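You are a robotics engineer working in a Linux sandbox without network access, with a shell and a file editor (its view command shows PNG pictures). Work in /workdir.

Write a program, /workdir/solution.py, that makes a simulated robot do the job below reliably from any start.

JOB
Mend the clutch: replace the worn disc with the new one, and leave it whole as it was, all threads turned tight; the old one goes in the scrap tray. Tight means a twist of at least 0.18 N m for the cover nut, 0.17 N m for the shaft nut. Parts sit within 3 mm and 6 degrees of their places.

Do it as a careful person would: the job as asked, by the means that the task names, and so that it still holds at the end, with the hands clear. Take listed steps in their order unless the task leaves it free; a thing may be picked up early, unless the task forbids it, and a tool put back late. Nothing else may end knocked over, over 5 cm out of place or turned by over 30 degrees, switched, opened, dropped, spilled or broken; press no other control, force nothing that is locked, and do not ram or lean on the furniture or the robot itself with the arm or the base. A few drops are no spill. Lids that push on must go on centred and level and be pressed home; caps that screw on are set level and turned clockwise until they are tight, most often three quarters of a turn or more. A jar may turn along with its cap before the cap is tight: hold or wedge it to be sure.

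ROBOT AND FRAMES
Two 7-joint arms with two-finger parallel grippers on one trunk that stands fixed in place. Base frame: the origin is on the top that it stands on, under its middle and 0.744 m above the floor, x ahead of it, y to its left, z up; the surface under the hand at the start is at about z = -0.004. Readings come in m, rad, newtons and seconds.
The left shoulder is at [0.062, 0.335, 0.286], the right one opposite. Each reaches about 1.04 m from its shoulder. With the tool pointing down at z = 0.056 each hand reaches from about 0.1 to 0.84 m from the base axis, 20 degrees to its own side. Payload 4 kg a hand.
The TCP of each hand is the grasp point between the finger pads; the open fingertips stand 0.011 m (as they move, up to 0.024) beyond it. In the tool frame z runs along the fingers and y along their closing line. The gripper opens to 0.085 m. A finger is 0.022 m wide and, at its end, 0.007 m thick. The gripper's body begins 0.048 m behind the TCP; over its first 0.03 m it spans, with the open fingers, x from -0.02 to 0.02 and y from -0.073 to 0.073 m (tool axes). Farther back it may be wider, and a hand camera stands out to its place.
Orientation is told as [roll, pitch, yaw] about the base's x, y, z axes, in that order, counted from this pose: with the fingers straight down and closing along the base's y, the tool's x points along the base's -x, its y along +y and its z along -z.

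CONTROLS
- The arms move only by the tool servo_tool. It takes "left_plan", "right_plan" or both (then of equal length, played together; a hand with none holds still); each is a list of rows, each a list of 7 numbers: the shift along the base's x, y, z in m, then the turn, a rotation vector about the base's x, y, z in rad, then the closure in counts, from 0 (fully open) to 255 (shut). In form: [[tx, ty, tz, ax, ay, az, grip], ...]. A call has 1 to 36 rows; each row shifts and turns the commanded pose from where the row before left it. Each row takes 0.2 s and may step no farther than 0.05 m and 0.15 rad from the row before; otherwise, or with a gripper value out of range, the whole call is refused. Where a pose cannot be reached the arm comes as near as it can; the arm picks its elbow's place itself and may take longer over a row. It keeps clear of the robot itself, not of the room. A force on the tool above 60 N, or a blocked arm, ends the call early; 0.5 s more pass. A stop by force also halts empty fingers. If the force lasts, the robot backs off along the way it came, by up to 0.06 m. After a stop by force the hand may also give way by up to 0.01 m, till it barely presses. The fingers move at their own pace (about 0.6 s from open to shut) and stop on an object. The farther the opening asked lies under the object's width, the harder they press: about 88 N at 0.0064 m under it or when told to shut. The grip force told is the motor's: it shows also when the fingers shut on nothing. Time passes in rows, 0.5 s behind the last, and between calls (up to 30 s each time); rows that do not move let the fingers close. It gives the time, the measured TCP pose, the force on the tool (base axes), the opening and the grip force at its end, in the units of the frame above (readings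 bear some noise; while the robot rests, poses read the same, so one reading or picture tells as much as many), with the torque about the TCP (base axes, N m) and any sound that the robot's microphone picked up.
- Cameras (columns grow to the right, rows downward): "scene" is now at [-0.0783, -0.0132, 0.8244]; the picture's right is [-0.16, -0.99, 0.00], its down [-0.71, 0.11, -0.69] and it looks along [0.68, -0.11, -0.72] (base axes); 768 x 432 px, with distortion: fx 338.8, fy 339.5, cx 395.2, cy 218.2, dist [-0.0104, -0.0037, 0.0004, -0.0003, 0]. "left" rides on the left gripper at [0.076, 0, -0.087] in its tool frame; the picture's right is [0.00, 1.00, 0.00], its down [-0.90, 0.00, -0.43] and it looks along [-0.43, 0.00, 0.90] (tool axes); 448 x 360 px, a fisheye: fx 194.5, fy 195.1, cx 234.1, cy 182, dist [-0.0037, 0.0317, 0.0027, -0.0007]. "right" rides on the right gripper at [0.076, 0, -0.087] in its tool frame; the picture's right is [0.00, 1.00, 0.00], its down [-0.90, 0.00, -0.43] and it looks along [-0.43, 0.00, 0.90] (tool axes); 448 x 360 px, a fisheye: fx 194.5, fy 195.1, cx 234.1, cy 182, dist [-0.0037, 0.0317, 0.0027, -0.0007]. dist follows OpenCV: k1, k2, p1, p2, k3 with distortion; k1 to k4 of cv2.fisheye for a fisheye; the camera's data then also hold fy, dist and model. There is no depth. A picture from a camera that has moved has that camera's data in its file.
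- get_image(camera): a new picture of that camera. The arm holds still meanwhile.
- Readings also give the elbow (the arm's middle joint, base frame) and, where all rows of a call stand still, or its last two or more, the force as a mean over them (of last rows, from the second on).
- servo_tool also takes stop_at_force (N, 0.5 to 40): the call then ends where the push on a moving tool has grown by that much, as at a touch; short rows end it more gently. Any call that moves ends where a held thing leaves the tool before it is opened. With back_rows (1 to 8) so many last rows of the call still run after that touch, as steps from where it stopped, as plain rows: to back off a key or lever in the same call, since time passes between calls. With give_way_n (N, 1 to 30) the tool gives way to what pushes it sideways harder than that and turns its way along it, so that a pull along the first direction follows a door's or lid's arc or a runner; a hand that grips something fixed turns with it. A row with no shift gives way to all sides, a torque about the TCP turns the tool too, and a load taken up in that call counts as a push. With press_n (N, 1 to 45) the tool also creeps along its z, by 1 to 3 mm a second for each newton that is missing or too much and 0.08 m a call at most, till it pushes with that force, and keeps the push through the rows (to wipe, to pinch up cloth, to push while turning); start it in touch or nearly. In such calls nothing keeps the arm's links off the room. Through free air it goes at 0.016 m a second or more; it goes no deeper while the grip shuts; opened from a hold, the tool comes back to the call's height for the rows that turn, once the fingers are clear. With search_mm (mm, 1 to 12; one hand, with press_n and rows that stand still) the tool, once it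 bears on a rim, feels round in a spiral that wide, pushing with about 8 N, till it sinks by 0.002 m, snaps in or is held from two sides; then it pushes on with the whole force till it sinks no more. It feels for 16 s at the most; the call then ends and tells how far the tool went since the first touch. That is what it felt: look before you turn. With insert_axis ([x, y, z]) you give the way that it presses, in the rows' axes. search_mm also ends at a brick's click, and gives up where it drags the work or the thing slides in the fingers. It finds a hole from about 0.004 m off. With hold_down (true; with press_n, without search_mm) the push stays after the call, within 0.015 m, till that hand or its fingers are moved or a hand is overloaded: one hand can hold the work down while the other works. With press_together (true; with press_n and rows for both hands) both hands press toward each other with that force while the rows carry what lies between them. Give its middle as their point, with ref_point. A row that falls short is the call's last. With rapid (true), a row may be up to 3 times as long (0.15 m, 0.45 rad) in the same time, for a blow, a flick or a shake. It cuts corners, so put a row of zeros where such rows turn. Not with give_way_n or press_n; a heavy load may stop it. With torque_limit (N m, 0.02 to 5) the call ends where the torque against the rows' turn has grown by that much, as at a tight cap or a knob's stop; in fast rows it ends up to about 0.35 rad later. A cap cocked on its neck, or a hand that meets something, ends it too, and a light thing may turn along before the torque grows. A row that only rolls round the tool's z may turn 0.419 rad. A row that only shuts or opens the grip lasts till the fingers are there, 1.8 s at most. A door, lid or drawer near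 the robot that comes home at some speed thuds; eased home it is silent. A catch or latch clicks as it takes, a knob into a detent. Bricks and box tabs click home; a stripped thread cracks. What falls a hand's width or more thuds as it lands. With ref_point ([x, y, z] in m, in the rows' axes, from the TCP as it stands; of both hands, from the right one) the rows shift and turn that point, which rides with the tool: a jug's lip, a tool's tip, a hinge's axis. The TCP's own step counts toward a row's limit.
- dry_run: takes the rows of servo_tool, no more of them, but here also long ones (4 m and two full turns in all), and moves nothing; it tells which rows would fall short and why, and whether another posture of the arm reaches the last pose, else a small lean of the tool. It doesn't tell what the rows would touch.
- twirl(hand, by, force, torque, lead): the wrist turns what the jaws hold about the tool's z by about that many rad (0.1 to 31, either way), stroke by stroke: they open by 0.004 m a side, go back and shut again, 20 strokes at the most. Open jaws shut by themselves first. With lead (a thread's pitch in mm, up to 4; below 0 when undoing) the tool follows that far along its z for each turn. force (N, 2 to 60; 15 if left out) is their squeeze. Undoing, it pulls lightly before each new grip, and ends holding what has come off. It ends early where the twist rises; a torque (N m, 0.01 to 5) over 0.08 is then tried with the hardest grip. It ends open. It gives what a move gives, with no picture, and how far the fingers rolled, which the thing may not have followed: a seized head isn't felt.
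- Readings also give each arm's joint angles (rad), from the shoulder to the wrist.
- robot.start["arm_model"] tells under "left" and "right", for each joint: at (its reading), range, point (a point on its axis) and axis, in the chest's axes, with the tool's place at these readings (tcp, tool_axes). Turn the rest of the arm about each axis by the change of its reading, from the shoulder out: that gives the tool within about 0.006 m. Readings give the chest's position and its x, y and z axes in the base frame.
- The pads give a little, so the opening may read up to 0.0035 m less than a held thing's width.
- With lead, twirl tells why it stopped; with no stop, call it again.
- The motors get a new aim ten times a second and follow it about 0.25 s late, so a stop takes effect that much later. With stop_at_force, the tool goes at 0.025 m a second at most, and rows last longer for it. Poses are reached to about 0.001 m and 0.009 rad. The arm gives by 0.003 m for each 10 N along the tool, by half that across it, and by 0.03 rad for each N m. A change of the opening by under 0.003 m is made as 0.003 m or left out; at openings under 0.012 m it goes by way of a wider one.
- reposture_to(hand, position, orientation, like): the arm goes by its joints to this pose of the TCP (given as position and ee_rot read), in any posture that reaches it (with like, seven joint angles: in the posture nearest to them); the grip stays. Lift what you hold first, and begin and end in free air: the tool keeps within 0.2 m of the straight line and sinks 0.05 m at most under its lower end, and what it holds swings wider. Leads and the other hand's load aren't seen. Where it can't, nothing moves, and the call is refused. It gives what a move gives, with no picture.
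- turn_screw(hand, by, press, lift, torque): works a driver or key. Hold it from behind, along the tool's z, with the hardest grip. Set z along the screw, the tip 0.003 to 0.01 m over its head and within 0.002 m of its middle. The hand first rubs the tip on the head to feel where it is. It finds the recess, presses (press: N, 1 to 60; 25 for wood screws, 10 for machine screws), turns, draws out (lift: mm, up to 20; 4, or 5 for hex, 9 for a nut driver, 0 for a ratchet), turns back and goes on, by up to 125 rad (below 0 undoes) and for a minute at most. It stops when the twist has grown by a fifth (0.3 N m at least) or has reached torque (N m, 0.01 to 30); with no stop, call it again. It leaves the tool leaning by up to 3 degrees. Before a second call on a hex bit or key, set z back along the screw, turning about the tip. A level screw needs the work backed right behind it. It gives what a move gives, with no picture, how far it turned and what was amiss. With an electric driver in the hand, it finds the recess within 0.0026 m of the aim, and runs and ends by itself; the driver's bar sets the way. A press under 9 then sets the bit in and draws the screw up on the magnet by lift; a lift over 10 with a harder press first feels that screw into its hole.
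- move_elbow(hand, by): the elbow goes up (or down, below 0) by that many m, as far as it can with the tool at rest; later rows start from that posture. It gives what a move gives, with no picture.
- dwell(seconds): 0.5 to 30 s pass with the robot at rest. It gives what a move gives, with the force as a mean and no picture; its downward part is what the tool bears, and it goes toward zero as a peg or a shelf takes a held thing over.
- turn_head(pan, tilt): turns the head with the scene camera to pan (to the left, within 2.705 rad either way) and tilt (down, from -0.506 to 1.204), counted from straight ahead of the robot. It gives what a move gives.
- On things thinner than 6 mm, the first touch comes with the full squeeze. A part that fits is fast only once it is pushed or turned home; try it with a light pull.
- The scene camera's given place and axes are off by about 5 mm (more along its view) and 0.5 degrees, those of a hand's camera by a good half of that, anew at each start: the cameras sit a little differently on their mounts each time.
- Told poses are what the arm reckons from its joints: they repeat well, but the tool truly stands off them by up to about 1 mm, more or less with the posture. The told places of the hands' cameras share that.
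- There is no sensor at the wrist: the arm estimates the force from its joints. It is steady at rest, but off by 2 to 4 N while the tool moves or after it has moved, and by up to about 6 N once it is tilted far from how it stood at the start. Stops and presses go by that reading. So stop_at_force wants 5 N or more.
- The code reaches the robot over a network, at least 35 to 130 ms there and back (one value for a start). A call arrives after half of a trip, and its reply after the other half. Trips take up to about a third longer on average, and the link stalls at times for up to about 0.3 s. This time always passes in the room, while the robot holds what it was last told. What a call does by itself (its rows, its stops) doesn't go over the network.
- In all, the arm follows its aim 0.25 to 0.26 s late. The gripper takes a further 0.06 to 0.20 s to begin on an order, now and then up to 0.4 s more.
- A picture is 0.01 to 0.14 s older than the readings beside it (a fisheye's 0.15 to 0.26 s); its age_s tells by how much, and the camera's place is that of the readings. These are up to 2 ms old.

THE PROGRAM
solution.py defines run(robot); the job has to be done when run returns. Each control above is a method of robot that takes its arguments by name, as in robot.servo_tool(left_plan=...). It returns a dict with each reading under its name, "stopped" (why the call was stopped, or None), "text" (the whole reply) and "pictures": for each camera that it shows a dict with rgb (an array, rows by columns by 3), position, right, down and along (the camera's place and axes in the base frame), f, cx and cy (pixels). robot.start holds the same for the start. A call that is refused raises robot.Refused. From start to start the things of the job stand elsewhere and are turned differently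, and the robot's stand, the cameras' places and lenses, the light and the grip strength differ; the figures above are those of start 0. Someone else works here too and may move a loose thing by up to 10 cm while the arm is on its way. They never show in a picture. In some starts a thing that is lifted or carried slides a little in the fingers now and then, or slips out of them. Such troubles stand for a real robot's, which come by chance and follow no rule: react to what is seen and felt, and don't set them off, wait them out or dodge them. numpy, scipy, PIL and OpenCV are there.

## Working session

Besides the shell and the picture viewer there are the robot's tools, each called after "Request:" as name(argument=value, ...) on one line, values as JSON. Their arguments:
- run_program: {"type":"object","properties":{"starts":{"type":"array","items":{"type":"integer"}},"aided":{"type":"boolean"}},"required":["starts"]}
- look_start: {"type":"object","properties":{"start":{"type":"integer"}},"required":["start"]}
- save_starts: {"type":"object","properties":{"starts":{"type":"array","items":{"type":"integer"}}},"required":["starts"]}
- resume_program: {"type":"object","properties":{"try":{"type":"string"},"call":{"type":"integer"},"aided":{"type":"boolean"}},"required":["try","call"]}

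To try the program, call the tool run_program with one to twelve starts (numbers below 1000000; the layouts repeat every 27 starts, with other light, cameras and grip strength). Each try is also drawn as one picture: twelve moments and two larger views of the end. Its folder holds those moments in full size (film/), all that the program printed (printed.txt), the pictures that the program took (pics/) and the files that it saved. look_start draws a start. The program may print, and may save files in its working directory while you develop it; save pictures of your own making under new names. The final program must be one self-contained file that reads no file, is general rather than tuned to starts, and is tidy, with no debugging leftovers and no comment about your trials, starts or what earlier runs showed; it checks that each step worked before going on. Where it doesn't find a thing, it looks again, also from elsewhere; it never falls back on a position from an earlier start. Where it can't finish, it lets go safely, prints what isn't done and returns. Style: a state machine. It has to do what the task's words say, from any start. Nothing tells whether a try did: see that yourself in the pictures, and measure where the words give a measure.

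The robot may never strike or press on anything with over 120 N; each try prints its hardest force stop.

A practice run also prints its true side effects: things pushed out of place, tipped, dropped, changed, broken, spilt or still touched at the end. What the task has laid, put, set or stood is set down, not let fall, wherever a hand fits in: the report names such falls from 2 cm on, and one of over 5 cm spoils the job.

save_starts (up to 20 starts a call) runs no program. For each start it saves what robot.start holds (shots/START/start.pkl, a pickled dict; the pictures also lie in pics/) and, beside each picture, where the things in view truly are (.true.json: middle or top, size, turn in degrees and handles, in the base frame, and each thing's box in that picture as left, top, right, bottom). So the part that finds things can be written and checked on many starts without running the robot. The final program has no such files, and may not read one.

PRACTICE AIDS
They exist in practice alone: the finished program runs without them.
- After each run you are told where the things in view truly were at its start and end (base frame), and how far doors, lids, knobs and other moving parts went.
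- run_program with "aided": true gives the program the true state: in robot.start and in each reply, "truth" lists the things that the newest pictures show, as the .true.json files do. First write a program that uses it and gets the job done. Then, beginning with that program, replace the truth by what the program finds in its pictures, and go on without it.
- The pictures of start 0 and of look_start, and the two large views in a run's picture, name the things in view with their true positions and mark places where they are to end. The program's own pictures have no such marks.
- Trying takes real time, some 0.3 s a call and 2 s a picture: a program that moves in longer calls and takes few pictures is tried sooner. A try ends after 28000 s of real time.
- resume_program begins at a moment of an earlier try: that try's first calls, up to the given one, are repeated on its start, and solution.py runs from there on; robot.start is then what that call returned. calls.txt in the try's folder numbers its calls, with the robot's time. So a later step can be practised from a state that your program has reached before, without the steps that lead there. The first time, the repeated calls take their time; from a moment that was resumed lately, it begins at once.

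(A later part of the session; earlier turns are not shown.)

```bash
cd /workdir && sed -n '60,66p;473,497p;636,830p' runs/054_start331/log.txt | cut -c1-210
```

```text
  .. match_rings [305.0 175.0 0.0] 1.19
  .. match_rings [210.0 -30.0 0.0] 0.98
  .. fit_tray Tray(middle=array([ 0.19575123, -0.01829647,  0.        ]), side=np.float64(0.14800000000000002), yaw=np.float64(0.17453292519943295))
  found [305.0 175.0 0.0] [60.0 -210.0 0.0] Tray(middle=array([ 0.19575123, -0.01829647,  0.        ]), side=np.float64(0.14800000000000002), yaw=np.float64(0.17453292519943295))
== measure  t=92 call 60
#61 l > [279.0 818.7 419.6] F-0,2,0 Tz0.18 w85.2 g0
#62 l [18.4 -643.0 0.1] r-1.21 > [296.2 175.2 419.4] F-3,-0,-0 Tz0.19 w85.2 g0
== take_off cover t=742 call 428
#429 l > [180.2 -199.7 62.6] F1,0,-2 Tz-0.07 w57.2 g0
#430 l z278.2 > [179.9 -200.8 339.4] F-2,-1,1 Tz0.09 w57.2 g0
#431 l [121.8 379.4 0.7] r1.25 > [302.4 179.4 341.1] F-0,-2,-1 Tz0.03 w57.2 g0
#432 l z-125.2 > [302.3 179.4 215.9] F2,-2,0 Tz0.09 w57.2 g0
#433 l z-92.6 > [302.6 179.2 122.7] F-0,-1,-1 Tz0.08 w57.2 g0
#434 l z-14.9 stop_a=7.0> [302.1 178.8 108.2] F-0,-2,0 Tz0.09 w57.2 g0
#435 l > [302.0 178.8 108.1] F-0,-1,-1 Tz0.11 w43.9 g36
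#436 l > [302.0 178.7 108.0] F1,1,-0 Tz-0.04 w43.9 g37
#437 pic 23 left
  .. seen_in_hand [0.6 0.1 61.8] offset [-0.2 -0.2 61.8]
#438 l z102.5 stop_a=25> [302.0 178.6 211.3] F-1,-1,-5 Tz-0.03 w43.9 g37
== deliver cover t=761 call 438
== park cover t=761 call 438
#439 l z25.2 > [301.9 178.6 236.6] F0,0,-5 Tz0.01 w43.9 g37
#440 l [-1.8 221.0 -0.4] r0.37 > [299.7 399.9 235.9] F0,1,-4 Tz0.01 w43.9 g36
#441 l move_elbow> [300.2 399.4 236.1] F-1,1,-4 Tz-0.01 w43.9 g36
#442 l z-120.3 > [299.4 399.5 115.4] F0,-0,-4 Tz0.09 w43.9 g37
#443 l move_elbow> [299.9 399.5 115.9] F0,-0,-4 Tz0.10 w43.9 g36
#444 l z-27.0 > [300.6 399.6 88.6] F-0,-1,-5 Tz0.01 w43.9 g36
#445 l z-40.0 stop_a=6> [300.0 399.6 60.3] F1,-1,-3 Tz0.00 w43.9 g37 stopped in row 8: TOUCH
#446 l > [300.1 399.5 60.3] F2,-1,-0 Tz0.02 w57.6 g0
#447 l z30.0 > [300.1 399.3 90.2] F0,0,0 Tz0.06 w57.6 g0
#448 l > [300.0 399.8 90.1] F0,-1,0 Tz0.02 w57.6 g0
== take_off spring t=775 call 448
== pick_up cover t=963 call 558
  .. route (0.0, 'left', 0.0, None)
#559 l > [297.2 173.1 182.3] F-1,0,-2 Tz0.15 w85.2 g0
#560 l move_elbow> [297.2 173.1 182.3] F-1,0,-2 Tz0.16 w85.2 g0
#561 l z150.0 > [297.6 173.4 332.1] F-1,1,-2 Tz0.14 w85.2 g0
#562 l [72.1 88.7 0.0] r-0.24 > [369.2 262.5 332.1] F0,1,-2 Tz-0.03 w85.2 g0
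#563 l move_elbow> [369.7 261.4 332.6] F0,2,-1 Tz0.01 w85.2 g0
#564 l [-69.7 137.9 0.0] r-0.24 > [299.5 399.7 331.5] F-0,0,-4 Tz0.00 w85.2 g0
#565 l move_elbow> [300.2 399.5 331.8] F1,0,-1 Tz-0.05 w85.2 g0
#566 l z-216.3 > [300.2 399.8 116.1] F-1,0,1 Tz-0.07 w85.2 g0
#567 l > [300.1 399.8 116.5] F-2,1,0 Tz-0.07 w85.2 g0
#568 pic 34 left
  .. match_rings [303.7 401.8 -1.5] 1.12
  .. inspect [300.0 399.5 -1.5] edge 0.37
#569 l > [300.1 399.8 116.5] F-2,1,0 Tz-0.07 w60.1 g0
#570 l z-33.4 > [300.2 399.8 81.9] F-0,-0,-0 Tz0.01 w60.1 g0
#571 l z-21.9 stop_a=7.0> [300.0 399.5 60.4] F-1,1,-1 Tz0.13 w60.1 g0
#572 l > [300.4 399.6 60.6] F-1,0,-1 Tz0.12 w60.1 g0
#573 l z0.3 r-1.57 > [300.1 399.0 61.3] F0,0,-2 Tz0.02 w60.1 g0
#574 l > [299.0 398.5 65.0] F-3,-1,16 Tz0.03 w35.6 g3
#575 l > [299.0 398.5 65.0] F-3,-1,16 Tz0.04 w35.6 g3
!! pick_up cover: the fingers did not find it
== recover cover t=988 call 575
#576 l > [298.8 398.3 65.0] F-1,0,-0 Tz0.01 w56.0 g0
#577 l z29.6 > [300.1 400.0 90.7] F0,-0,-2 Tz0.06 w56.0 g0
#578 l z-0.1 > [300.0 399.9 90.7] F0,-1,-2 Tz0.06 w56.0 g0
== search cover t=992 call 578
#579 l > [300.4 400.2 90.3] F-1,0,-2 Tz0.06 w85.2 g0
#580 l move_elbow> [300.4 400.1 90.3] F-1,1,-2 Tz0.05 w85.2 g0
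#581 l z269.4 > [299.4 400.2 358.9] F0,-1,-2 Tz-0.07 w84.8 g0
#582 l [33.5 -31.7 0.5] r0.64 > [333.2 368.4 359.8] F-2,1,-1 Tz0.08 w85.2 g0
#583 l move_elbow> [333.1 368.6 359.8] F-2,1,-1 Tz0.11 w85.2 g0
#584 l [28.6 -40.0 0.1] r0.64 > [362.3 328.1 359.9] F-0,0,-2 Tz0.04 w85.2 g0
#585 l move_elbow> [362.1 328.4 359.8] F-2,0,0 Tz0.07 w85.2 g0
#586 l > [362.2 328.4 359.9] F-2,0,0 Tz0.05 w85.2 g0
#587 pic 35 left
#588 l > [362.1 328.4 359.9] F-2,0,0 Tz0.05 w85.2 g0
#589 l [-38.8 154.5 0.0] r0.54 > [324.0 481.8 359.7] F-0,1,-1 Tz0.08 w85.2 g0
#590 l > [324.0 481.9 359.8] F-0,1,-1 Tz0.08 w85.2 g0
#591 pic 36 left
== pick_up cover t=1009 call 591
  .. route (0.042, 'right', 0.2, '[300.0 400.0 -1.5]')
#592 l z60.1 > [323.7 481.7 420.1] F0,-1,-1 Tz-0.01 w85.2 g0
#593 l [-44.8 336.4 -0.0] r0.64 > [278.3 819.5 420.2] F-1,2,-1 Tz0.16 w85.2 g0
#594 r > [279.0 -818.7 420.8] F1,2,-1 Tz-0.08 w85.2 g0
#595 r [116.2 1036.1 0.2] r2.18 > [394.1 217.7 421.0] F2,-0,-1 Tz0.00 w85.2 g0
#596 r [-180.8 70.0 0.0] r0.30 > [213.5 287.8 420.5] F4,-1,-1 Tz0.01 w85.2 g0
#597 r [25.7 104.4 -303.0] > [239.9 392.3 118.0] F1,-1,2 Tz0.01 w85.2 g0
#598 r > [239.9 392.0 117.5] F0,-1,-1 Tz-0.04 w85.2 g0
#599 pic 37 right
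  .. match_rings [238.0 393.5 -1.5] 1.11
  .. inspect [239.7 398.8 -1.5] edge 0.39
#600 r > [239.9 392.0 117.6] F0,-1,-1 Tz-0.04 w59.2 g0
#601 r [-0.4 5.3 -33.4] r-1.08 > [239.5 397.1 84.2] F2,0,-0 Tz0.14 w59.2 g0
#602 r z-21.9 stop_a=7.0> [238.8 397.4 62.1] F2,0,-0 Tz0.18 w59.2 g0
#603 r > [238.6 397.4 63.0] F-0,-0,0 Tz0.15 w44.9 g40
#604 r > [238.6 397.2 62.9] F2,-1,0 Tz0.19 w44.9 g40
#605 pic 38 right
  .. seen_in_hand [-4.4 6.8 64.1] offset [-4.4 10.3 63.5]
#606 r z20.0 > [239.6 396.9 81.3] F2,2,-3 Tz0.15 w44.9 g40
== deliver cover t=1042 call 606
  .. route (0.042, 'right', 0.2, '[300.0 400.0 -1.5]')
== park cover t=1042 call 606
#607 r z35.5 > [239.0 397.0 116.9] F1,-0,-6 Tz-0.01 w44.9 g40
#608 r [60.3 1.3 0.2] r1.01 > [299.3 398.9 117.0] F1,-1,-3 Tz0.08 w44.9 g40
#609 r z-26.9 > [299.1 399.0 89.9] F1,-1,-3 Tz0.10 w44.9 g40
#610 r z-40.0 stop_a=6> [299.0 399.4 78.6] F4,-0,-2 Tz0.12 w44.9 g40 stopped in row 4: TOUCH
!! park cover: it touches down too early
== recover cover t=1051 call 610
#611 r z30.0 > [299.5 398.7 108.6] F2,-1,-6 Tz0.09 w44.9 g40
#612 r > [299.5 398.6 108.6] F1,-1,-6 Tz0.07 w44.9 g40
== retake cover t=1053 call 612
  .. parking_spot ('cover', '[260.0 -560.0]')
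== park cover t=1053 call 612
#613 r [-33.9 -104.9 283.6] > [265.6 293.8 392.7] F2,-0,-4 Tz0.05 w44.9 g40
#614 r [-6.9 -853.3 -0.2] r-1.58 > [258.0 -560.6 393.0] F3,0,-3 Tz-0.08 w44.9 g40
#615 r move_elbow> [258.9 -559.6 393.3] F1,-1,-2 Tz-0.01 w44.9 g40
#616 r move_elbow> [259.0 -559.5 393.5] F1,0,-3 Tz-0.03 w44.9 g40
#617 r z-275.4 > [259.5 -559.5 117.8] F3,1,-4 Tz-0.06 w44.9 g40
#618 r z-27.3 > [258.5 -558.4 89.9] F2,-0,-2 Tz0.22 w44.9 g40
#619 r z-40.0 stop_a=6> [259.9 -559.8 75.3] F2,-0,-4 Tz-0.02 w44.5 g39 stopped in row 5: TOUCH
!! park cover: it touches down too early
== recover cover t=1071 call 619
#620 r z30.0 > [259.1 -559.4 106.1] F2,-1,-5 Tz-0.02 w44.5 g38
#621 r z-0.4 > [259.0 -559.3 105.9] F2,-1,-4 Tz-0.02 w44.5 g40
== retake cover t=1073 call 621
  .. parking_spot ('cover', '[720.0 -560.0]')
== park cover t=1073 call 621
#622 r z261.6 > [259.1 -560.3 366.3] F0,2,-2 Tz-0.01 w44.5 g39
#623 r [444.1 5.6 0.5] > [703.0 -554.0 368.5] F2,-0,-3 Tz-0.07 w44.5 g39
#624 r [15.8 -5.4 -250.6] > [718.2 -558.6 116.9] F2,0,-4 Tz0.05 w44.5 g38
#625 r z-26.8 > [717.5 -559.0 89.8] F1,2,-3 Tz0.09 w44.5 g39
#626 r z-40.0 stop_a=6> [718.7 -558.4 73.7] F-0,-0,-4 Tz0.14 w44.5 g38 stopped in row 6: TOUCH
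#627 r > [718.4 -559.0 73.4] F-0,1,0 Tz0.16 w58.0 g0
#628 r z30.0 > [718.6 -560.0 103.7] F1,0,-0 Tz0.09 w58.0 g0
#629 r > [718.4 -559.9 102.7] F1,0,-0 Tz0.08 w58.0 g0
== pick_up cover t=1089 call 629
  .. route (0.07, 'right', 0.54, '[220.0 520.0 -1.5]')
#630 r > [718.8 -560.0 104.3] F0,0,-2 Tz0.05 w84.8 g0
#631 r z14.8 > [719.1 -560.1 118.7] F1,1,-1 Tz-0.24 w84.8 g0
#632 r [2.5 4.9 -0.4] r-0.52 > [721.4 -554.9 118.1] F2,1,1 Tz-0.05 w84.8 g0
#633 r move_elbow> [721.6 -554.8 118.0] F2,1,1 Tz-0.16 w84.8 g0
#634 r > [721.5 -554.7 117.7] F2,1,1 Tz-0.16 w84.8 g0
#635 pic 39 right
  .. match_rings [720.6 -564.8 -1.5] 0.92
  .. inspect [719.5 -559.1 -1.5] edge 0.36
#636 r > [721.5 -554.7 117.6] F2,1,0 Tz-0.14 w52.8 g0
#637 r [-7.1 1.7 -33.1] r0.43 > [714.4 -552.7 84.5] F1,0,1 Tz0.01 w52.8 g0
#638 r z-21.9 stop_a=7.0> [714.0 -553.3 62.6] F1,2,-2 Tz-0.04 w52.8 g0
#639 r > [715.2 -553.0 63.2] F1,2,1 Tz-0.12 w44.9 g36
#640 r > [715.0 -552.9 63.2] F0,3,2 Tz-0.23 w44.9 g36
#641 pic 40 right
  .. seen_in_hand [-24.8 -11.3 59.1] offset [-24.1 -12.1 59.3]
#642 r z20.2 > [714.4 -552.8 82.3] F1,1,-6 Tz-0.24 w44.9 g36
== deliver cover t=1106 call 642
  .. route (0.067, 'right', 0.54, '[220.0 520.0 -1.5]')
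== park cover t=1106 call 642
#643 r z285.3 > [714.1 -552.8 367.8] F1,2,-2 Tz-0.12 w44.9 g36
#644 r [-510.9 995.3 0.1] r2.07 > [204.4 441.0 367.6] F4,1,-6 Tz0.33 w44.9 g36
#645 r move_elbow> [204.5 440.9 368.0] F3,-0,-6 Tz0.30 w44.5 g36
#646 r [17.1 70.1 -249.8] > [221.7 508.9 110.1] F1,-0,-4 Tz0.11 w44.5 g36
#648 r z-27.3 > [221.6 511.8 91.3] F2,-2,-3 Tz0.12 w44.5 g36
#649 r z-40.0 stop_a=6> [221.9 511.5 83.5] F2,0,-4 Tz0.09 w44.5 g44 stopped in row 4: TOUCH
!! park cover: it touches down too early
== recover cover t=1127 call 649
#650 r z30.0 > [221.8 511.2 114.4] F2,-3,-4 Tz0.36 w44.5 g44
#651 r z-0.4 > [221.8 511.2 114.3] F2,-2,-4 Tz0.37 w44.5 g44
== retake cover t=1129 call 651
  .. parking_spot ('cover', '[880.0 -40.0]')
== park cover t=1129 call 651
#652 r [-17.7 -69.6 254.1] > [204.4 441.7 369.4] F4,-1,-5 Tz0.46 w44.5 g44
#653 r [607.8 -506.9 -0.7] r-1.30 > [810.8 -64.6 368.3] F2,1,-2 Tz0.13 w44.5 g43
#654 r [61.3 22.0 -250.2] > [871.2 -42.8 111.9] F2,0,-4 Tz0.24 w44.5 g44
#655 r z-24.0 > [873.1 -43.0 94.4] F2,-0,-4 Tz0.26 w44.5 g44
#656 r z-40.0 stop_a=6> [873.3 -42.1 83.1] F4,-0,-2 Tz0.31 w43.9 g43 stopped in row 5: TOUCH
#657 r > [872.5 -42.8 81.0] F2,-1,-1 Tz0.29 w57.2 g0
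#658 r z30.0 > [872.9 -42.2 112.1] F2,-2,-3 Tz0.09 w57.6 g0
#659 r z0.5 > [872.9 -42.3 112.0] F1,-1,-3 Tz0.00 w57.2 g0
== pick_up cover t=1148 call 659
  .. route (0.138, 'left', 0.61, '[200.0 -320.0 -1.5]')
#660 r [-90.7 -32.8 307.4] > [781.6 -75.2 419.7] F1,-1,1 Tz0.19 w57.2 g0
#661 r [-503.4 -743.4 0.1] r-1.50 > [278.0 -818.5 419.9] F2,-1,-1 Tz0.12 w57.2 g0
#662 l > [279.0 818.5 419.9] F-0,0,-2 Tz0.17 w85.2 g0
#663 l [503.3 -812.4 -0.1] r-1.58 > [782.2 7.1 419.7] F-1,-0,-1 Tz0.17 w85.2 g0
#664 l [92.3 -42.3 -302.1] > [874.2 -36.1 118.0] F-0,2,-3 Tz-0.11 w85.2 g0
#665 l > [874.3 -36.0 118.2] F0,2,-3 Tz-0.12 w85.2 g0
#666 pic 41 left
  .. match_rings [888.2 -39.3 -1.5] 0.92
  .. inspect [882.5 -37.2 -1.5] edge 0.35
#667 l > [874.3 -35.9 118.2] F-0,2,-3 Tz-0.11 w53.2 g0
#668 l [0.3 2.2 -33.2] r0.67 > [874.2 -33.4 84.8] F-0,1,-2 Tz0.04 w53.2 g0
#669 l z-21.9 stop_a=7.0> [874.1 -33.8 64.2] F-1,0,-2 Tz0.19 w53.2 g0
#670 l > [874.2 -33.7 63.6] F1,2,-1 Tz-0.05 w35.2 g1
#671 l > [874.2 -33.7 63.5] F1,2,-0 Tz-0.05 w35.2 g1
!! pick_up cover: the fingers did not find it
== recover cover t=1180 call 671
#672 l > [873.9 -33.6 62.1] F-1,0,-3 Tz0.19 w55.3 g0
#673 l z30.0 > [873.8 -33.5 92.3] F-1,0,-1 Tz0.13 w55.3 g0
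#674 l z0.2 > [873.9 -33.4 92.2] F-1,0,-1 Tz0.13 w55.3 g0
== search cover t=1183 call 674
#675 l > [873.9 -33.4 92.1] F-1,0,-0 Tz0.13 w85.2 g0
#676 l [-60.9 27.6 267.5] > [812.7 -5.5 360.2] F-2,0,-2 Tz0.09 w85.2 g0
#677 l [-27.9 -49.1 -0.1] r-0.74 > [785.5 -54.8 360.3] F-2,1,-2 Tz0.01 w85.2 g0
#678 l > [785.5 -54.7 360.1] F-1,1,-2 Tz0.03 w85.2 g0
#679 pic 42 left
#680 l > [785.5 -54.7 360.0] F-1,1,-2 Tz0.04 w85.2 g0
#681 l [22.0 115.3 -0.1] r0.14 > [807.6 60.2 360.6] F-2,2,-1 Tz0.03 w85.2 g0
#682 l > [807.7 60.8 359.9] F-1,2,-1 Tz0.06 w85.2 g0
#683 pic 43 left
== pick_up cover t=1194 call 683
  .. route (0.138, 'right', 0.54, '[200.0 -320.0 -1.5]')
#684 l [-6.5 2.4 59.7] > [800.7 62.6 419.1] F-1,2,-3 Tz-0.10 w85.2 g0
#685 l [-522.4 756.0 0.5] r1.50 > [278.3 819.2 419.8] F0,0,-0 Tz0.04 w85.2 g0
#686 r > [278.8 -818.7 419.8] F3,1,0 Tz-0.08 w85.2 g0
#687 r [508.3 729.9 0.0] r1.48 > [786.9 -88.7 420.7] F-0,-1,1 Tz0.15 w85.2 g0
#688 r [91.2 31.0 -302.4] > [879.1 -57.4 118.5] F2,-1,-0 Tz0.14 w85.2 g0
#689 r > [878.0 -57.8 117.1] F4,-1,-0 Tz0.34 w85.2 g0
#690 pic 44 right
  .. match_rings [891.5 -43.2 -1.5] 1.02
  .. inspect [886.3 -43.9 -1.5] edge 0.37
#691 r > [878.0 -57.8 117.0] F4,-1,-0 Tz0.35 w52.4 g0
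#692 r [0.5 11.1 -33.3] r0.01 > [880.1 -46.7 86.7] F2,-2,-0 Tz0.09 w52.4 g0
#693 r z-21.9 stop_a=7.0> [878.7 -46.6 61.9] F3,0,-0 Tz0.24 w52.4 g0
#694 r > [878.6 -46.4 62.4] F1,-1,1 Tz0.13 w43.6 g36
#695 r > [878.7 -46.7 62.4] F5,-2,1 Tz0.31 w43.6 g36
#696 pic 45 right
  .. seen_in_hand [-25.6 -0.7 59.1] offset [-25.8 0.4 59.0]
#697 r [-6.2 -2.0 19.1] > [872.5 -49.3 82.2] F2,-1,-6 Tz0.18 w43.6 g36
== deliver cover t=1225 call 697
  .. route (0.137, 'right', 0.54, '[200.0 -320.0 -1.5]')
== park cover t=1225 call 697
!! park cover: there is no way for the arm
== recover cover t=1225 call 697
#698 r z30.4 > [872.8 -48.8 113.0] F2,-1,-5 Tz0.00 w43.6 g36
#699 r > [873.0 -48.3 111.4] F2,-1,-3 Tz0.35 w43.6 g36
```

```bash
cd /workdir && sed -n '1,460p' src/f_job.py
```

```text
# ---------------------------------------------------------------------------------- the job

# Where the left hand stops to survey the bench, and where it stops next if that was not enough.
TOUR = [(0.42, 0.42), (0.70, 0.45), (0.72, 0.12), (0.48, 0.10), (0.27, 0.13)]
SECOND_TOUR = [(0.22, 0.62), (0.55, 0.68), (0.85, 0.30), (0.85, 0.0), (0.60, 0.25), (0.30, 0.33)]
# Where a lost thing is looked for, counted from where it last was.
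SEARCH = [(0, -0.07), (0, 0.07), (-0.12, 0), (0.12, 0), (0, -0.25), (0, 0.25), (-0.3, 0.15), (-0.3, -0.15)]
# The headings, counted from the line from the shoulder, and the tilts that are tried for a grasp.
SWINGS = np.radians([0, 15, -15, 30, -30, 50, -50, 75, -75, 100, -100, 125, -125])
WINDING = (SWINGS != 0) & (abs(SWINGS) < 1.2)       # those at which a steep tilt winds the wrist up
TILTS = [-0.5, -0.35, 0.0, 0.2, 0.3, 0.38, LEAN, 0.54, 0.61, 0.68, 0.75, 0.85]

MEETING = np.array([0.45, 0.0, 0.46])       # where one hand gives a part to the other
TIPPING = 1.2                               # a part on its side falls on its face when tilted this far
HOVER = 0.055                               # height over a grasp from which the hand takes a last look
RELAY, TOO_COSTLY = 0.012, 0.4              # planning costs; a pose that only just keeps clear costs 0.03
PATIENCE = 12                               # failures with one part that are borne


class Job:
    """The state machine: each state is a method that returns the next one."""

    def __init__(self, robot):
        self.robot = robot
        self.room = None
        self.arms = [Arm(robot, side) for side in SHOULDERS]
        self.grasps = [(arm, tilt) for arm in self.arms for tilt in TILTS]
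        self.green = {}                     # the bench's tone in each camera
        self.views = []
        self.worker = self.arm = None       # the arm that works at the clutch; the one now in use
        self.axis, self.size = None, 1.0    # the clutch's place on the bench, and its size
        self.tray = None
        self.new_disc = NEW_DISC.scaled(0.96)
        self.parts, self.agenda = [], []    # the agenda lists (part, the state it is to get into)
        self.part = self.grasp = None       # the part at hand; (arm, tilt) with which it is held
        self.offset = self.marked = None    # where its foot is, and appeared at first, in the tool's axes
        self.forget_failures()

    def forget_failures(self):
        self.failures = 0                   # with the part at hand, as are the following
        self.blocked = []                   # poses in which a step failed
        self.mistaken = []                  # places where it turned out not to be
        self.early = []                     # by how much it touched down too high
        self.retakes = 0

    def run(self):
        state = self.survey
        while state:
            try:
                state = state()
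            except (Trouble, self.robot.Refused) as trouble:
                state = self.after(state, trouble)

    def after(self, state, trouble):
        """The state that follows a step that did not work."""
        print(f"{state.__name__}{' ' + self.part.name if self.part else ''}: {trouble}")
        self.failures += 1
        if self.part:
            self.note_trouble(self.part, trouble)
        if state == self.give_up:
            return None
        return self.recover if self.failures <= PATIENCE else self.give_up

    def note_trouble(self, part, trouble):
        """Notes what a failure tells about the part at hand."""
        part.troubled = True
        if isinstance(trouble, Slipped) and apart(self.arm.tcp, part.home) < 0.025:
            part.state, part.place = "askew", part.home + 5 * part.pitch * UP
        elif isinstance(trouble, Slipped):
            part.state, part.last_seen = "lost", self.arm.tcp
        elif isinstance(trouble, Missing) and part.state not in ("fitted", "held"):
            self.mistaken.append(part.place)
            part.state, part.last_seen = "lost", part.last_seen if part.state == "found" else part.place
        else:
            self.blocked.append(self.arm.pose.copy())

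    # ---- States: looking at the work.

    def survey(self):
        """Looks over the bench, maps it, and finds the clutch, the new disc and the tray."""
        for arm in self.arms:
            arm.open(FULL_OPEN)
            arm.rise()
            arm.unfold(self.rest_pose(arm))
        views = {"scene": []}
        for tilt in (0.75, 1.15):
            self.robot.turn_head(pan=0.0, tilt=tilt)
            views["scene"].append(View(self.robot.get_image(camera="scene")["pictures"]["scene"]))
        for tour in (TOUR, SECOND_TOUR):
            for arm in self.arms:
                views.setdefault(arm.side, []).extend(self.tour(arm, tour))
            for camera, taken in views.items():
                self.green[camera] = bench_tone(taken)
                for view in taken:
                    view.name_colours(self.green[camera])
            self.views = sum(views.values(), [])
            grid = level_grid([0.5, 0, 0], 0.6, 0.85, 0.005)
            found = [match_rings(self.views, CLUTCH_RINGS, grid), find_disc(self.views, self.new_disc, grid),
                     match_rings(self.views, TRAY_RINGS, grid)]
            if min(score for _, score in found) > 0.75 and (tour is SECOND_TOUR or not self.failures):
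                break
        else:
            raise Trouble("the clutch, the new disc and the tray are not all to be seen")
        self.axis, self.new_disc.place, tray = (place for place, _ in found)
        self.room = Room(self.views, [(self.axis, 0.11), (self.new_disc.place, 0.065), (tray, 0.11)])
        above = min(self.views, key=lambda view: apart(view.origin, tray) + (view.lens["model"] != "fisheye"))
        self.tray = fit_tray(above, tray, np.arange(0.116, 0.17, 0.004)) or Tray(tray)
        self.worker = min(self.arms, key=lambda arm: apart(arm.shoulder, self.axis))
        return self.measure

    def measure(self):
        """Finds the three nuts from close by, the camera's error with them, and the heights by touch."""
        arm = self.use(self.worker)
        arm.open(FULL_OPEN)
        above = arm.facing(self.axis + 0.205 * UP)
        aside = np.append(0.07 * unit(above[3] + np.pi / 2), np.zeros(3))
        ends = (above + aside, above - aside, changed(above, roll=2.1), changed(above, roll=-2.1))
        leaning = arm.drawn_in(self.best_pose(STACK[-1], (arm, LEAN), self.axis + 0.17 * UP)[0])
        views = []
        for pose in [leaning] + [self.room.as_far_as_free(arm, above, end) for end in ends]:
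            self.travel(arm, pose)
            views.append(self.look(arm))
        guess = match_rings(views[:1], CLUTCH_RINGS[:2], level_grid(self.axis, 0.06, 0.06, 0.001))[0] + 0.136 * UP
        tops = adjust(views, [guess], [SHAFT_NUT_FACE], 0.014)[0]
        tops = [tops[0], *find_studs(views, tops[0])]
        for reach in (0.005, 0.002):
            tops, error, misfit = adjust(views, tops, [SHAFT_NUT_FACE] + [COVER_NUT_FACE] * 2, reach)
        self.size = apart(tops[1], tops[2]) / (2 * STUD_RADIUS)
        if misfit > 0.5 or abs(self.size - 1) > 0.15 or apart(tops[1:].mean(0), tops[0]) > 0.003:
            raise Trouble("what is seen there does not fit the clutch")
        arm.camera_error = error
        self.axis = tops[0] - NUT_TOP * self.size * UP
        self.lay_out(tops[1:])
        other = self.other(arm)
        if self.work_cost(other) < self.work_cost(arm) - 0.5:
            self.worker = other
            return self.measure

        nut = self.parts[0]
        arm.open(nut.width + 0.012)
        self.travel(arm, self.over_clutch(nut.grasp(nut.home, above[3], 0.0), nut))
        bench = self.feel_height(nut.home[2]) - PULLEY_TOP * self.size
        if abs(bench - self.axis[2]) > 0.007:
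            raise Trouble("the pulley is not felt where it is seen")
        self.axis[2] = self.tray.middle[2] = self.new_disc.place[2] = bench
        self.lay_out(tops[1:])
        for part in sorted(self.parts[:-2], key=lambda part: (part.tilt, -part.extent)):
            part.spot = self.parking_spot(part, (arm, part.tilt))
        worn, *rest = self.parts[-2::-1]
        at_once = self.route(worn, self.only((arm, LEAN)), "scrapped")[0] < GOOD_CLEARANCE
        self.agenda = [(part, "loose") for part in rest[::-1]] + [(worn, "scrapped" if at_once else "loose")]
        self.agenda += [(part, "fitted") for part in [self.new_disc] + rest] + [(worn, "scrapped")]
        return self.choose

    def lay_out(self, studs):
        """Makes the list of parts, at the measured size and places."""
        self.new_disc = replace(NEW_DISC.scaled(self.size), place=self.new_disc.place)
        self.parts = [part.scaled(self.size) for part in STACK] + [self.new_disc]
        for part in self.parts:
            part.home = self.axis + part.seat * UP
        for nut, stud in zip(self.cover_nuts, studs):
            nut.home[:2] = stud[:2]
        for part in self.parts[:-1]:
            part.place = part.home.copy()

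    def work_cost(self, arm):
        return sum(self.best_pose(part, (arm, part.tilt), part.home)[1] for part in self.parts)

    # ---- States: the work itself.

    def choose(self):
        """Takes the next thing on the agenda."""
        while self.agenda[0][0].state == self.agenda[0][1]:
            if len(self.agenda) == 1:
                return self.finish
            self.agenda.pop(0)
            self.forget_failures()
        self.part = self.agenda[0][0]
        return {"fitted": self.take_off, "askew": self.take_off, "loose": self.pick_up, "found": self.pick_up,
                "held": self.deliver, "lost": self.search, "started": self.tighten}[self.part.state]

    def take_off(self):
        """Takes a part off the clutch and lifts it clear."""
        part, arm = self.part, self.use(self.worker)
        was_askew = part.state == "askew"
        pose = self.reach_in(part, self.pose_at_clutch(part, part.place))
        if part.pitch:
            pose = self.centre_on(part, pose)
            if not was_askew:
                self.note_axis(part)
            self.unscrew(part, pose)
        else:
            arm.grip(part.width, FIRM)
        self.take_hold(part, arm, part.tilt)
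        if arm.creep(self.clear_height(part, arm.pose), force=25):
            raise Trouble("it sticks")
        if part.pitch:
            arm.roll(pose[5] - arm.pose[5])
        return self.retake if was_askew and self.agenda[0][1] == "fitted" else self.choose

    def pick_up(self):
        """Looks at a loose part, takes it and lifts it."""
        part = self.part
        arm, tilt = grasp = self.grasp_for(part)
        self.use(arm).open(FULL_OPEN)
        self.travel(arm, arm.drawn_in(changed(self.best_pose(part, grasp, part.place)[0], HOVER)))
        view = self.look(arm)
        self.inspect(part, view)
        pose = self.best_pose(part, grasp, part.place, as_now=True)[0]
        if part.ears:
            pose[5] = self.roll_along(find_ears(view, part.place, part), pose)
        arm.open(part.width + (0.009 if self.blocked and not part.tipped else 0.016))
        arm.line(changed(pose, (part.width if part.tipped else part.height - part.floor) + 0.012))
        pose = self.lower_to(pose)
        self.grasp = grasp
        if part.tipped:
            return self.stand_up
        if tilt == 0 and self.room_around(part, part.place) > part.radius + 0.022:
            self.centre_on(part, pose)
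        else:
            arm.grip(part.width, FIRM)
        self.take_hold(part, arm, tilt)
        arm.lift()
        return self.turn_over if part.on_its_head else self.deliver

    def stand_up(self):
        """Takes a part that lies on its side by its rim, to set it down with the hand tilted another way."""
        part, (arm, tilt) = self.part, self.grasp
        width = arm.close_on(part.height)
        if width < part.width - 0.004 and tilt == 0:
            arm.open(part.width + 0.016)
            arm.roll(-np.pi / 2)
            width = arm.close_on(part.height)
        arm.load, part.state = width, "held"
        self.offset = arm.axes.T @ (part.place + part.radius * UP - arm.tcp)
        self.grasp = (arm, 0.0 if tilt else TIPPING)
        arm.lift()
        return self.retake

    def turn_over(self):
        """Hands a nut that is held by its sleeve to the other arm, which takes its head and stands it up."""
        nut, (giver, tilt) = self.part, self.grasp
        taker, way = self.other(giver), -np.sign(giver.shoulder[1]) * np.pi / 2
        across = np.append(unit(way), np.zeros(3))
        self.travel(giver, giver.facing(MEETING - 0.2 * across[:3], tilt))
        self.fly(giver, np.array([*MEETING, way - np.sign(way) * tilt, np.pi / 2, -way]))
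        depth = nut.height - nut.floor - 0.001 - finger_tip(2 * nut.skirt)
        pose = np.array([*(giver.tcp + giver.axes @ self.offset), -way, np.pi / 2, 0.0]) - depth * across
        taker.open(2 * nut.skirt + 0.016)
        self.fly(taker, pose + 0.12 * across)
        taker.line(pose, step=0.01)
        try:
            taker.grip(2 * nut.skirt, FIRM)
            giver.open(nut.width + 0.014)
            nut.note_turned_over()
            self.grasp, self.offset, taker.load = (taker, 0.0), nut.grasp(np.zeros(3), 0.0, 0.0)[:3], nut.width
        finally:
            self.arm = self.grasp[0]
            idle = self.other(self.arm)
            idle.open(0.045)
            idle.line(idle.pose + (0.12 if idle is taker else -0.12) * across, step=0.02)
            self.rest(idle)
        return self.retake

    def deliver(self):
        """Decides where the held part goes: to its goal, or first onto the bench."""
        part, wanted = self.agenda[0]
        if wanted != "loose":
            part.spot = self.route(part, self.only(self.grasp), wanted)[2]
        elif part.spot is None or self.failures:
            part.spot = self.parking_spot(part, self.grasp)
        return self.park if part.spot is not None else self.scrap if wanted == "scrapped" else self.fit

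    def park(self):
        """Stands the held part on its spot on the bench. One that lay on its side is then looked at again."""
        part = self.part
        pose = self.best_pose(part, self.grasp, part.spot)[0]
        self.travel(self.arm, self.arm.drawn_in(changed(pose, HOVER)))
        self.set_down(pose, 0.012 if part.tipped else 0.006)
        if part.tipped:
            part.state, part.tipped = "found", self.grasp[1] != TIPPING
        return self.choose

    def scrap(self):
        """Lays the worn disc in the middle of the tray, and sees that it is there."""
        part, arm = self.part, self.arm
        expected = self.tray
        self.travel(arm, arm.drawn_in(changed(self.best_pose(part, self.grasp, expected.middle)[0], HOVER)))
        self.tray = (fit_tray(self.look(arm), expected.middle, [expected.side])
                     or replace(expected, middle=self.look_for(tray_likeness, expected.middle)))
        if apart(self.tray.middle, expected.middle) > 0.015:
            return self.deliver
        self.set_down(self.best_pose(part, self.grasp, self.tray.middle, as_now=True)[0], 0.012)
        arm.open(FULL_OPEN)
        arm.line(arm.drawn_in(changed(arm.pose, 0.05)))
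        if not lies_in_tray(self.look(arm), part):
            raise Trouble("it does not lie in the tray")
        part.state = "scrapped"
        return self.choose

    def fit(self):
        """Lowers the held part onto its shaft or stud."""
        part, arm = self.part, self.arm
        pose = self.pose_at_clutch(part, part.home)
        self.travel(arm, self.over_clutch(pose, part))
        view = self.look(arm)
        if np.linalg.norm(self.seen_in_hand(view) - self.marked) > max(0.0025, 0.4 * part.bore) and self.retakes < 2:
            print(f"the {part.name} has slid in the fingers: taking it anew")
            self.retakes += 1
            return self.retake
        if part.ears:
            turn = self.stud_angle - find_ear_holes(view, arm.tcp + arm.axes @ self.offset, self.stud_angle, self.size)
            pose[5] += turn
        pose[:3] = part.home - tool_axes(pose) @ self.offset
        entry = changed(pose, self.clear_height(part, pose) - pose[2] - 0.006)
        arm.line(entry)
        self.sink_into_place(part, pose)
        if part.pitch:
            self.find_thread(part, pose)
            part.state, part.place = "started", part.home.copy()
            return self.tighten
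        arm.open(part.width + 0.012)
        part.state, part.place = "fitted", part.home.copy()
        self.withdraw()
        return self.choose

    def retake(self):
        """Puts the held part down again, to get a new hold on it."""
        self.part.spot = self.parking_spot(self.part, self.grasp)
        return self.park

    def tighten(self):
        """Runs a nut down, turns it on with ever more squeeze until it is tight, and feels that it is down."""
        nut, arm = self.part, self.use(self.worker)
        pose = self.pose_at_clutch(nut, nut.home + 0.0015 * UP)
        if apart(arm.pose, pose) > 0.005 or arm.pose[2] > pose[2] + 0.015:
            self.reach_in(nut, pose)
        low, high = self.roll_range(pose)
        twists = [0.0]
        while min(twists[-2:]) < 0.25 and (len(twists) - 1) * (high - low) < THREAD:
            twists.append(self.stroke(nut, rolled(pose, high), high - low, LIGHT))
        for squeeze in (LIGHT, FIRM, HARD, HARD, HARD):
            twist = np.mean([self.stroke(nut, changed(pose, roll=0.4), 0.8, squeeze) for _ in range(5)])
            if twist > (TIGHT if squeeze == HARD else WELL_TIGHT):
                break
        arm.line(changed(pose, nut.height - nut.floor + 0.012))
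        arm.open(nut.width / 2)
        proud = self.feel_height(nut.home[2] + nut.height) - nut.home[2] - nut.height
        nut.place = nut.home + max(proud, 0.0) * UP
        self.withdraw()
        if proud > 0.003:
            nut.state = "askew"
            raise Trouble("it does not run down")
        if twist < TIGHT:
            raise Trouble("it does not get tight")
        nut.state = "fitted"
        return self.choose

    def search(self):
        """Looks for a part that has slipped away or is not where it was."""
        part = self.part
        part.state, part.place = "found", self.look_for(partial(self.likeness, part), self.on_bench(part.last_seen))
        return self.choose

    def recover(self):
        """Gets the hand out of the way after a step that did not work."""
        if not self.agenda:
            if self.worker and self.failures % 3:
                return self.measure
            if self.arm:
                self.rest(self.arm)
            return self.survey
        if not self.arm.load and self.arm.opening < self.part.width:
            self.arm.open(max(self.arm.reading("opening"), self.part.width) + 0.012)
        self.withdraw()
        return self.retake if self.arm.load else self.choose

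    def finish(self):
        for arm in self.arms:
            self.rest(arm)
        print("The new disc is in, the nuts are tight and the worn disc lies in the scrap tray.")

    def give_up(self):
        """Lets go safely, and tells what is left undone."""
        left = [f"the {part.name} is not {state}" for part, state in dict(self.agenda).items() if part.state != state]
        print("Not done:", "; ".join(left) or ("the arms are not at rest" if self.agenda else "nothing was changed"))
        if self.part:
            if self.arm.load:
                self.arm.creep(self.axis[2])
            self.arm.open(self.arm.reading("opening") + 0.012)
            self.withdraw()
        if self.arm:
            self.rest(self.arm)

    # ---- Steps at the clutch.

    @property
    def cover_nuts(self):
        return [part for part in self.parts if part.name == COVER_NUT.name]

    @property
    def stud_angle(self):
        x, y, _ = self.cover_nuts[1].home - self.cover_nuts[0].home
        return np.arctan2(y, x)

    @staticmethod
    def roll_along(angle, pose):
        """The roll at which the fingers close along a level direction."""
        return (angle - pose[3] - 0.3) % np.pi - np.pi / 2 + 0.3

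    def note_axis(self, nut):
        """Where a nut is felt to sit, there is its stud, or the shaft with all that goes on it."""
        on_shaft = [part for part in self.parts if part not in self.cover_nuts]
        for part in on_shaft if nut in on_shaft else [nut]:
            part.home[:2] = nut.place[:2]
            if part.state == "fitted":
                part.place[:2] = nut.place[:2]

    def pose_at_clutch(self, part, place):
        pose = self.best_pose(part, (self.worker, part.tilt), place)[0]
        if part.ears:
            pose[5] = self.roll_along(self.stud_angle, pose)
        return pose

    def clear_height(self, part, pose):
        """The TCP's height at which the held part is just clear of what it goes on."""
        top = part.seat + 0.012 if part in self.cover_nuts else SHAFT_TOP * self.size
        return self.axis[2] + top + 0.01 + part.grasp(np.zeros(3), pose[3], pose[4])[2]

    def over_clutch(self, pose, part):
        """The pose above pose in which hand and part can move across the clutch."""
        height = self.axis[2] + NUT_TOP * self.size + 0.012 + part.grasp(np.zeros(3), pose[3], pose[4])[2]
        return self.worker.drawn_in(changed(pose, height - pose[2]))

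    def reach_in(self, part, pose):
        """Brings the open fingers around a part on the clutch."""
        arm = self.worker
        arm.open(part.width + (0.01 if part.pitch else 0.014))
        if apart(arm.pose, pose) > 0.002 or abs(arm.pose[2] - pose[2]) > 0.01:
            self.travel(arm, self.over_clutch(pose, part))
            if part.state != "askew":
                arm.line(changed(pose, part.height - part.floor + 0.005))
        return self.lower_to(pose)

    def lower_to(self, pose):
        """Lowers the open fingers to pose, or to just above what they meet. Returns the pose they get to."""
        arm = self.arm
        if arm.creep(pose[2]) and arm.pose[2] > pose[2] + 0.001:
            pose = changed(pose, arm.pose[2] + 0.0015 - pose[2])
            self.blocked.append(pose)
            arm.line(pose)
        return pose

    def withdraw(self):
        """Raises the hand from a part: over the clutch, clear of it."""
        arm = self.arm
        height = arm.pose[2] + 0.03 * (arm.pose[2] < CLUTTER_TOP)
        if apart(arm.pose, self.axis) < 0.12:
            height = max(self.over_clutch(arm.pose, self.part)[2], arm.pose[2])
```

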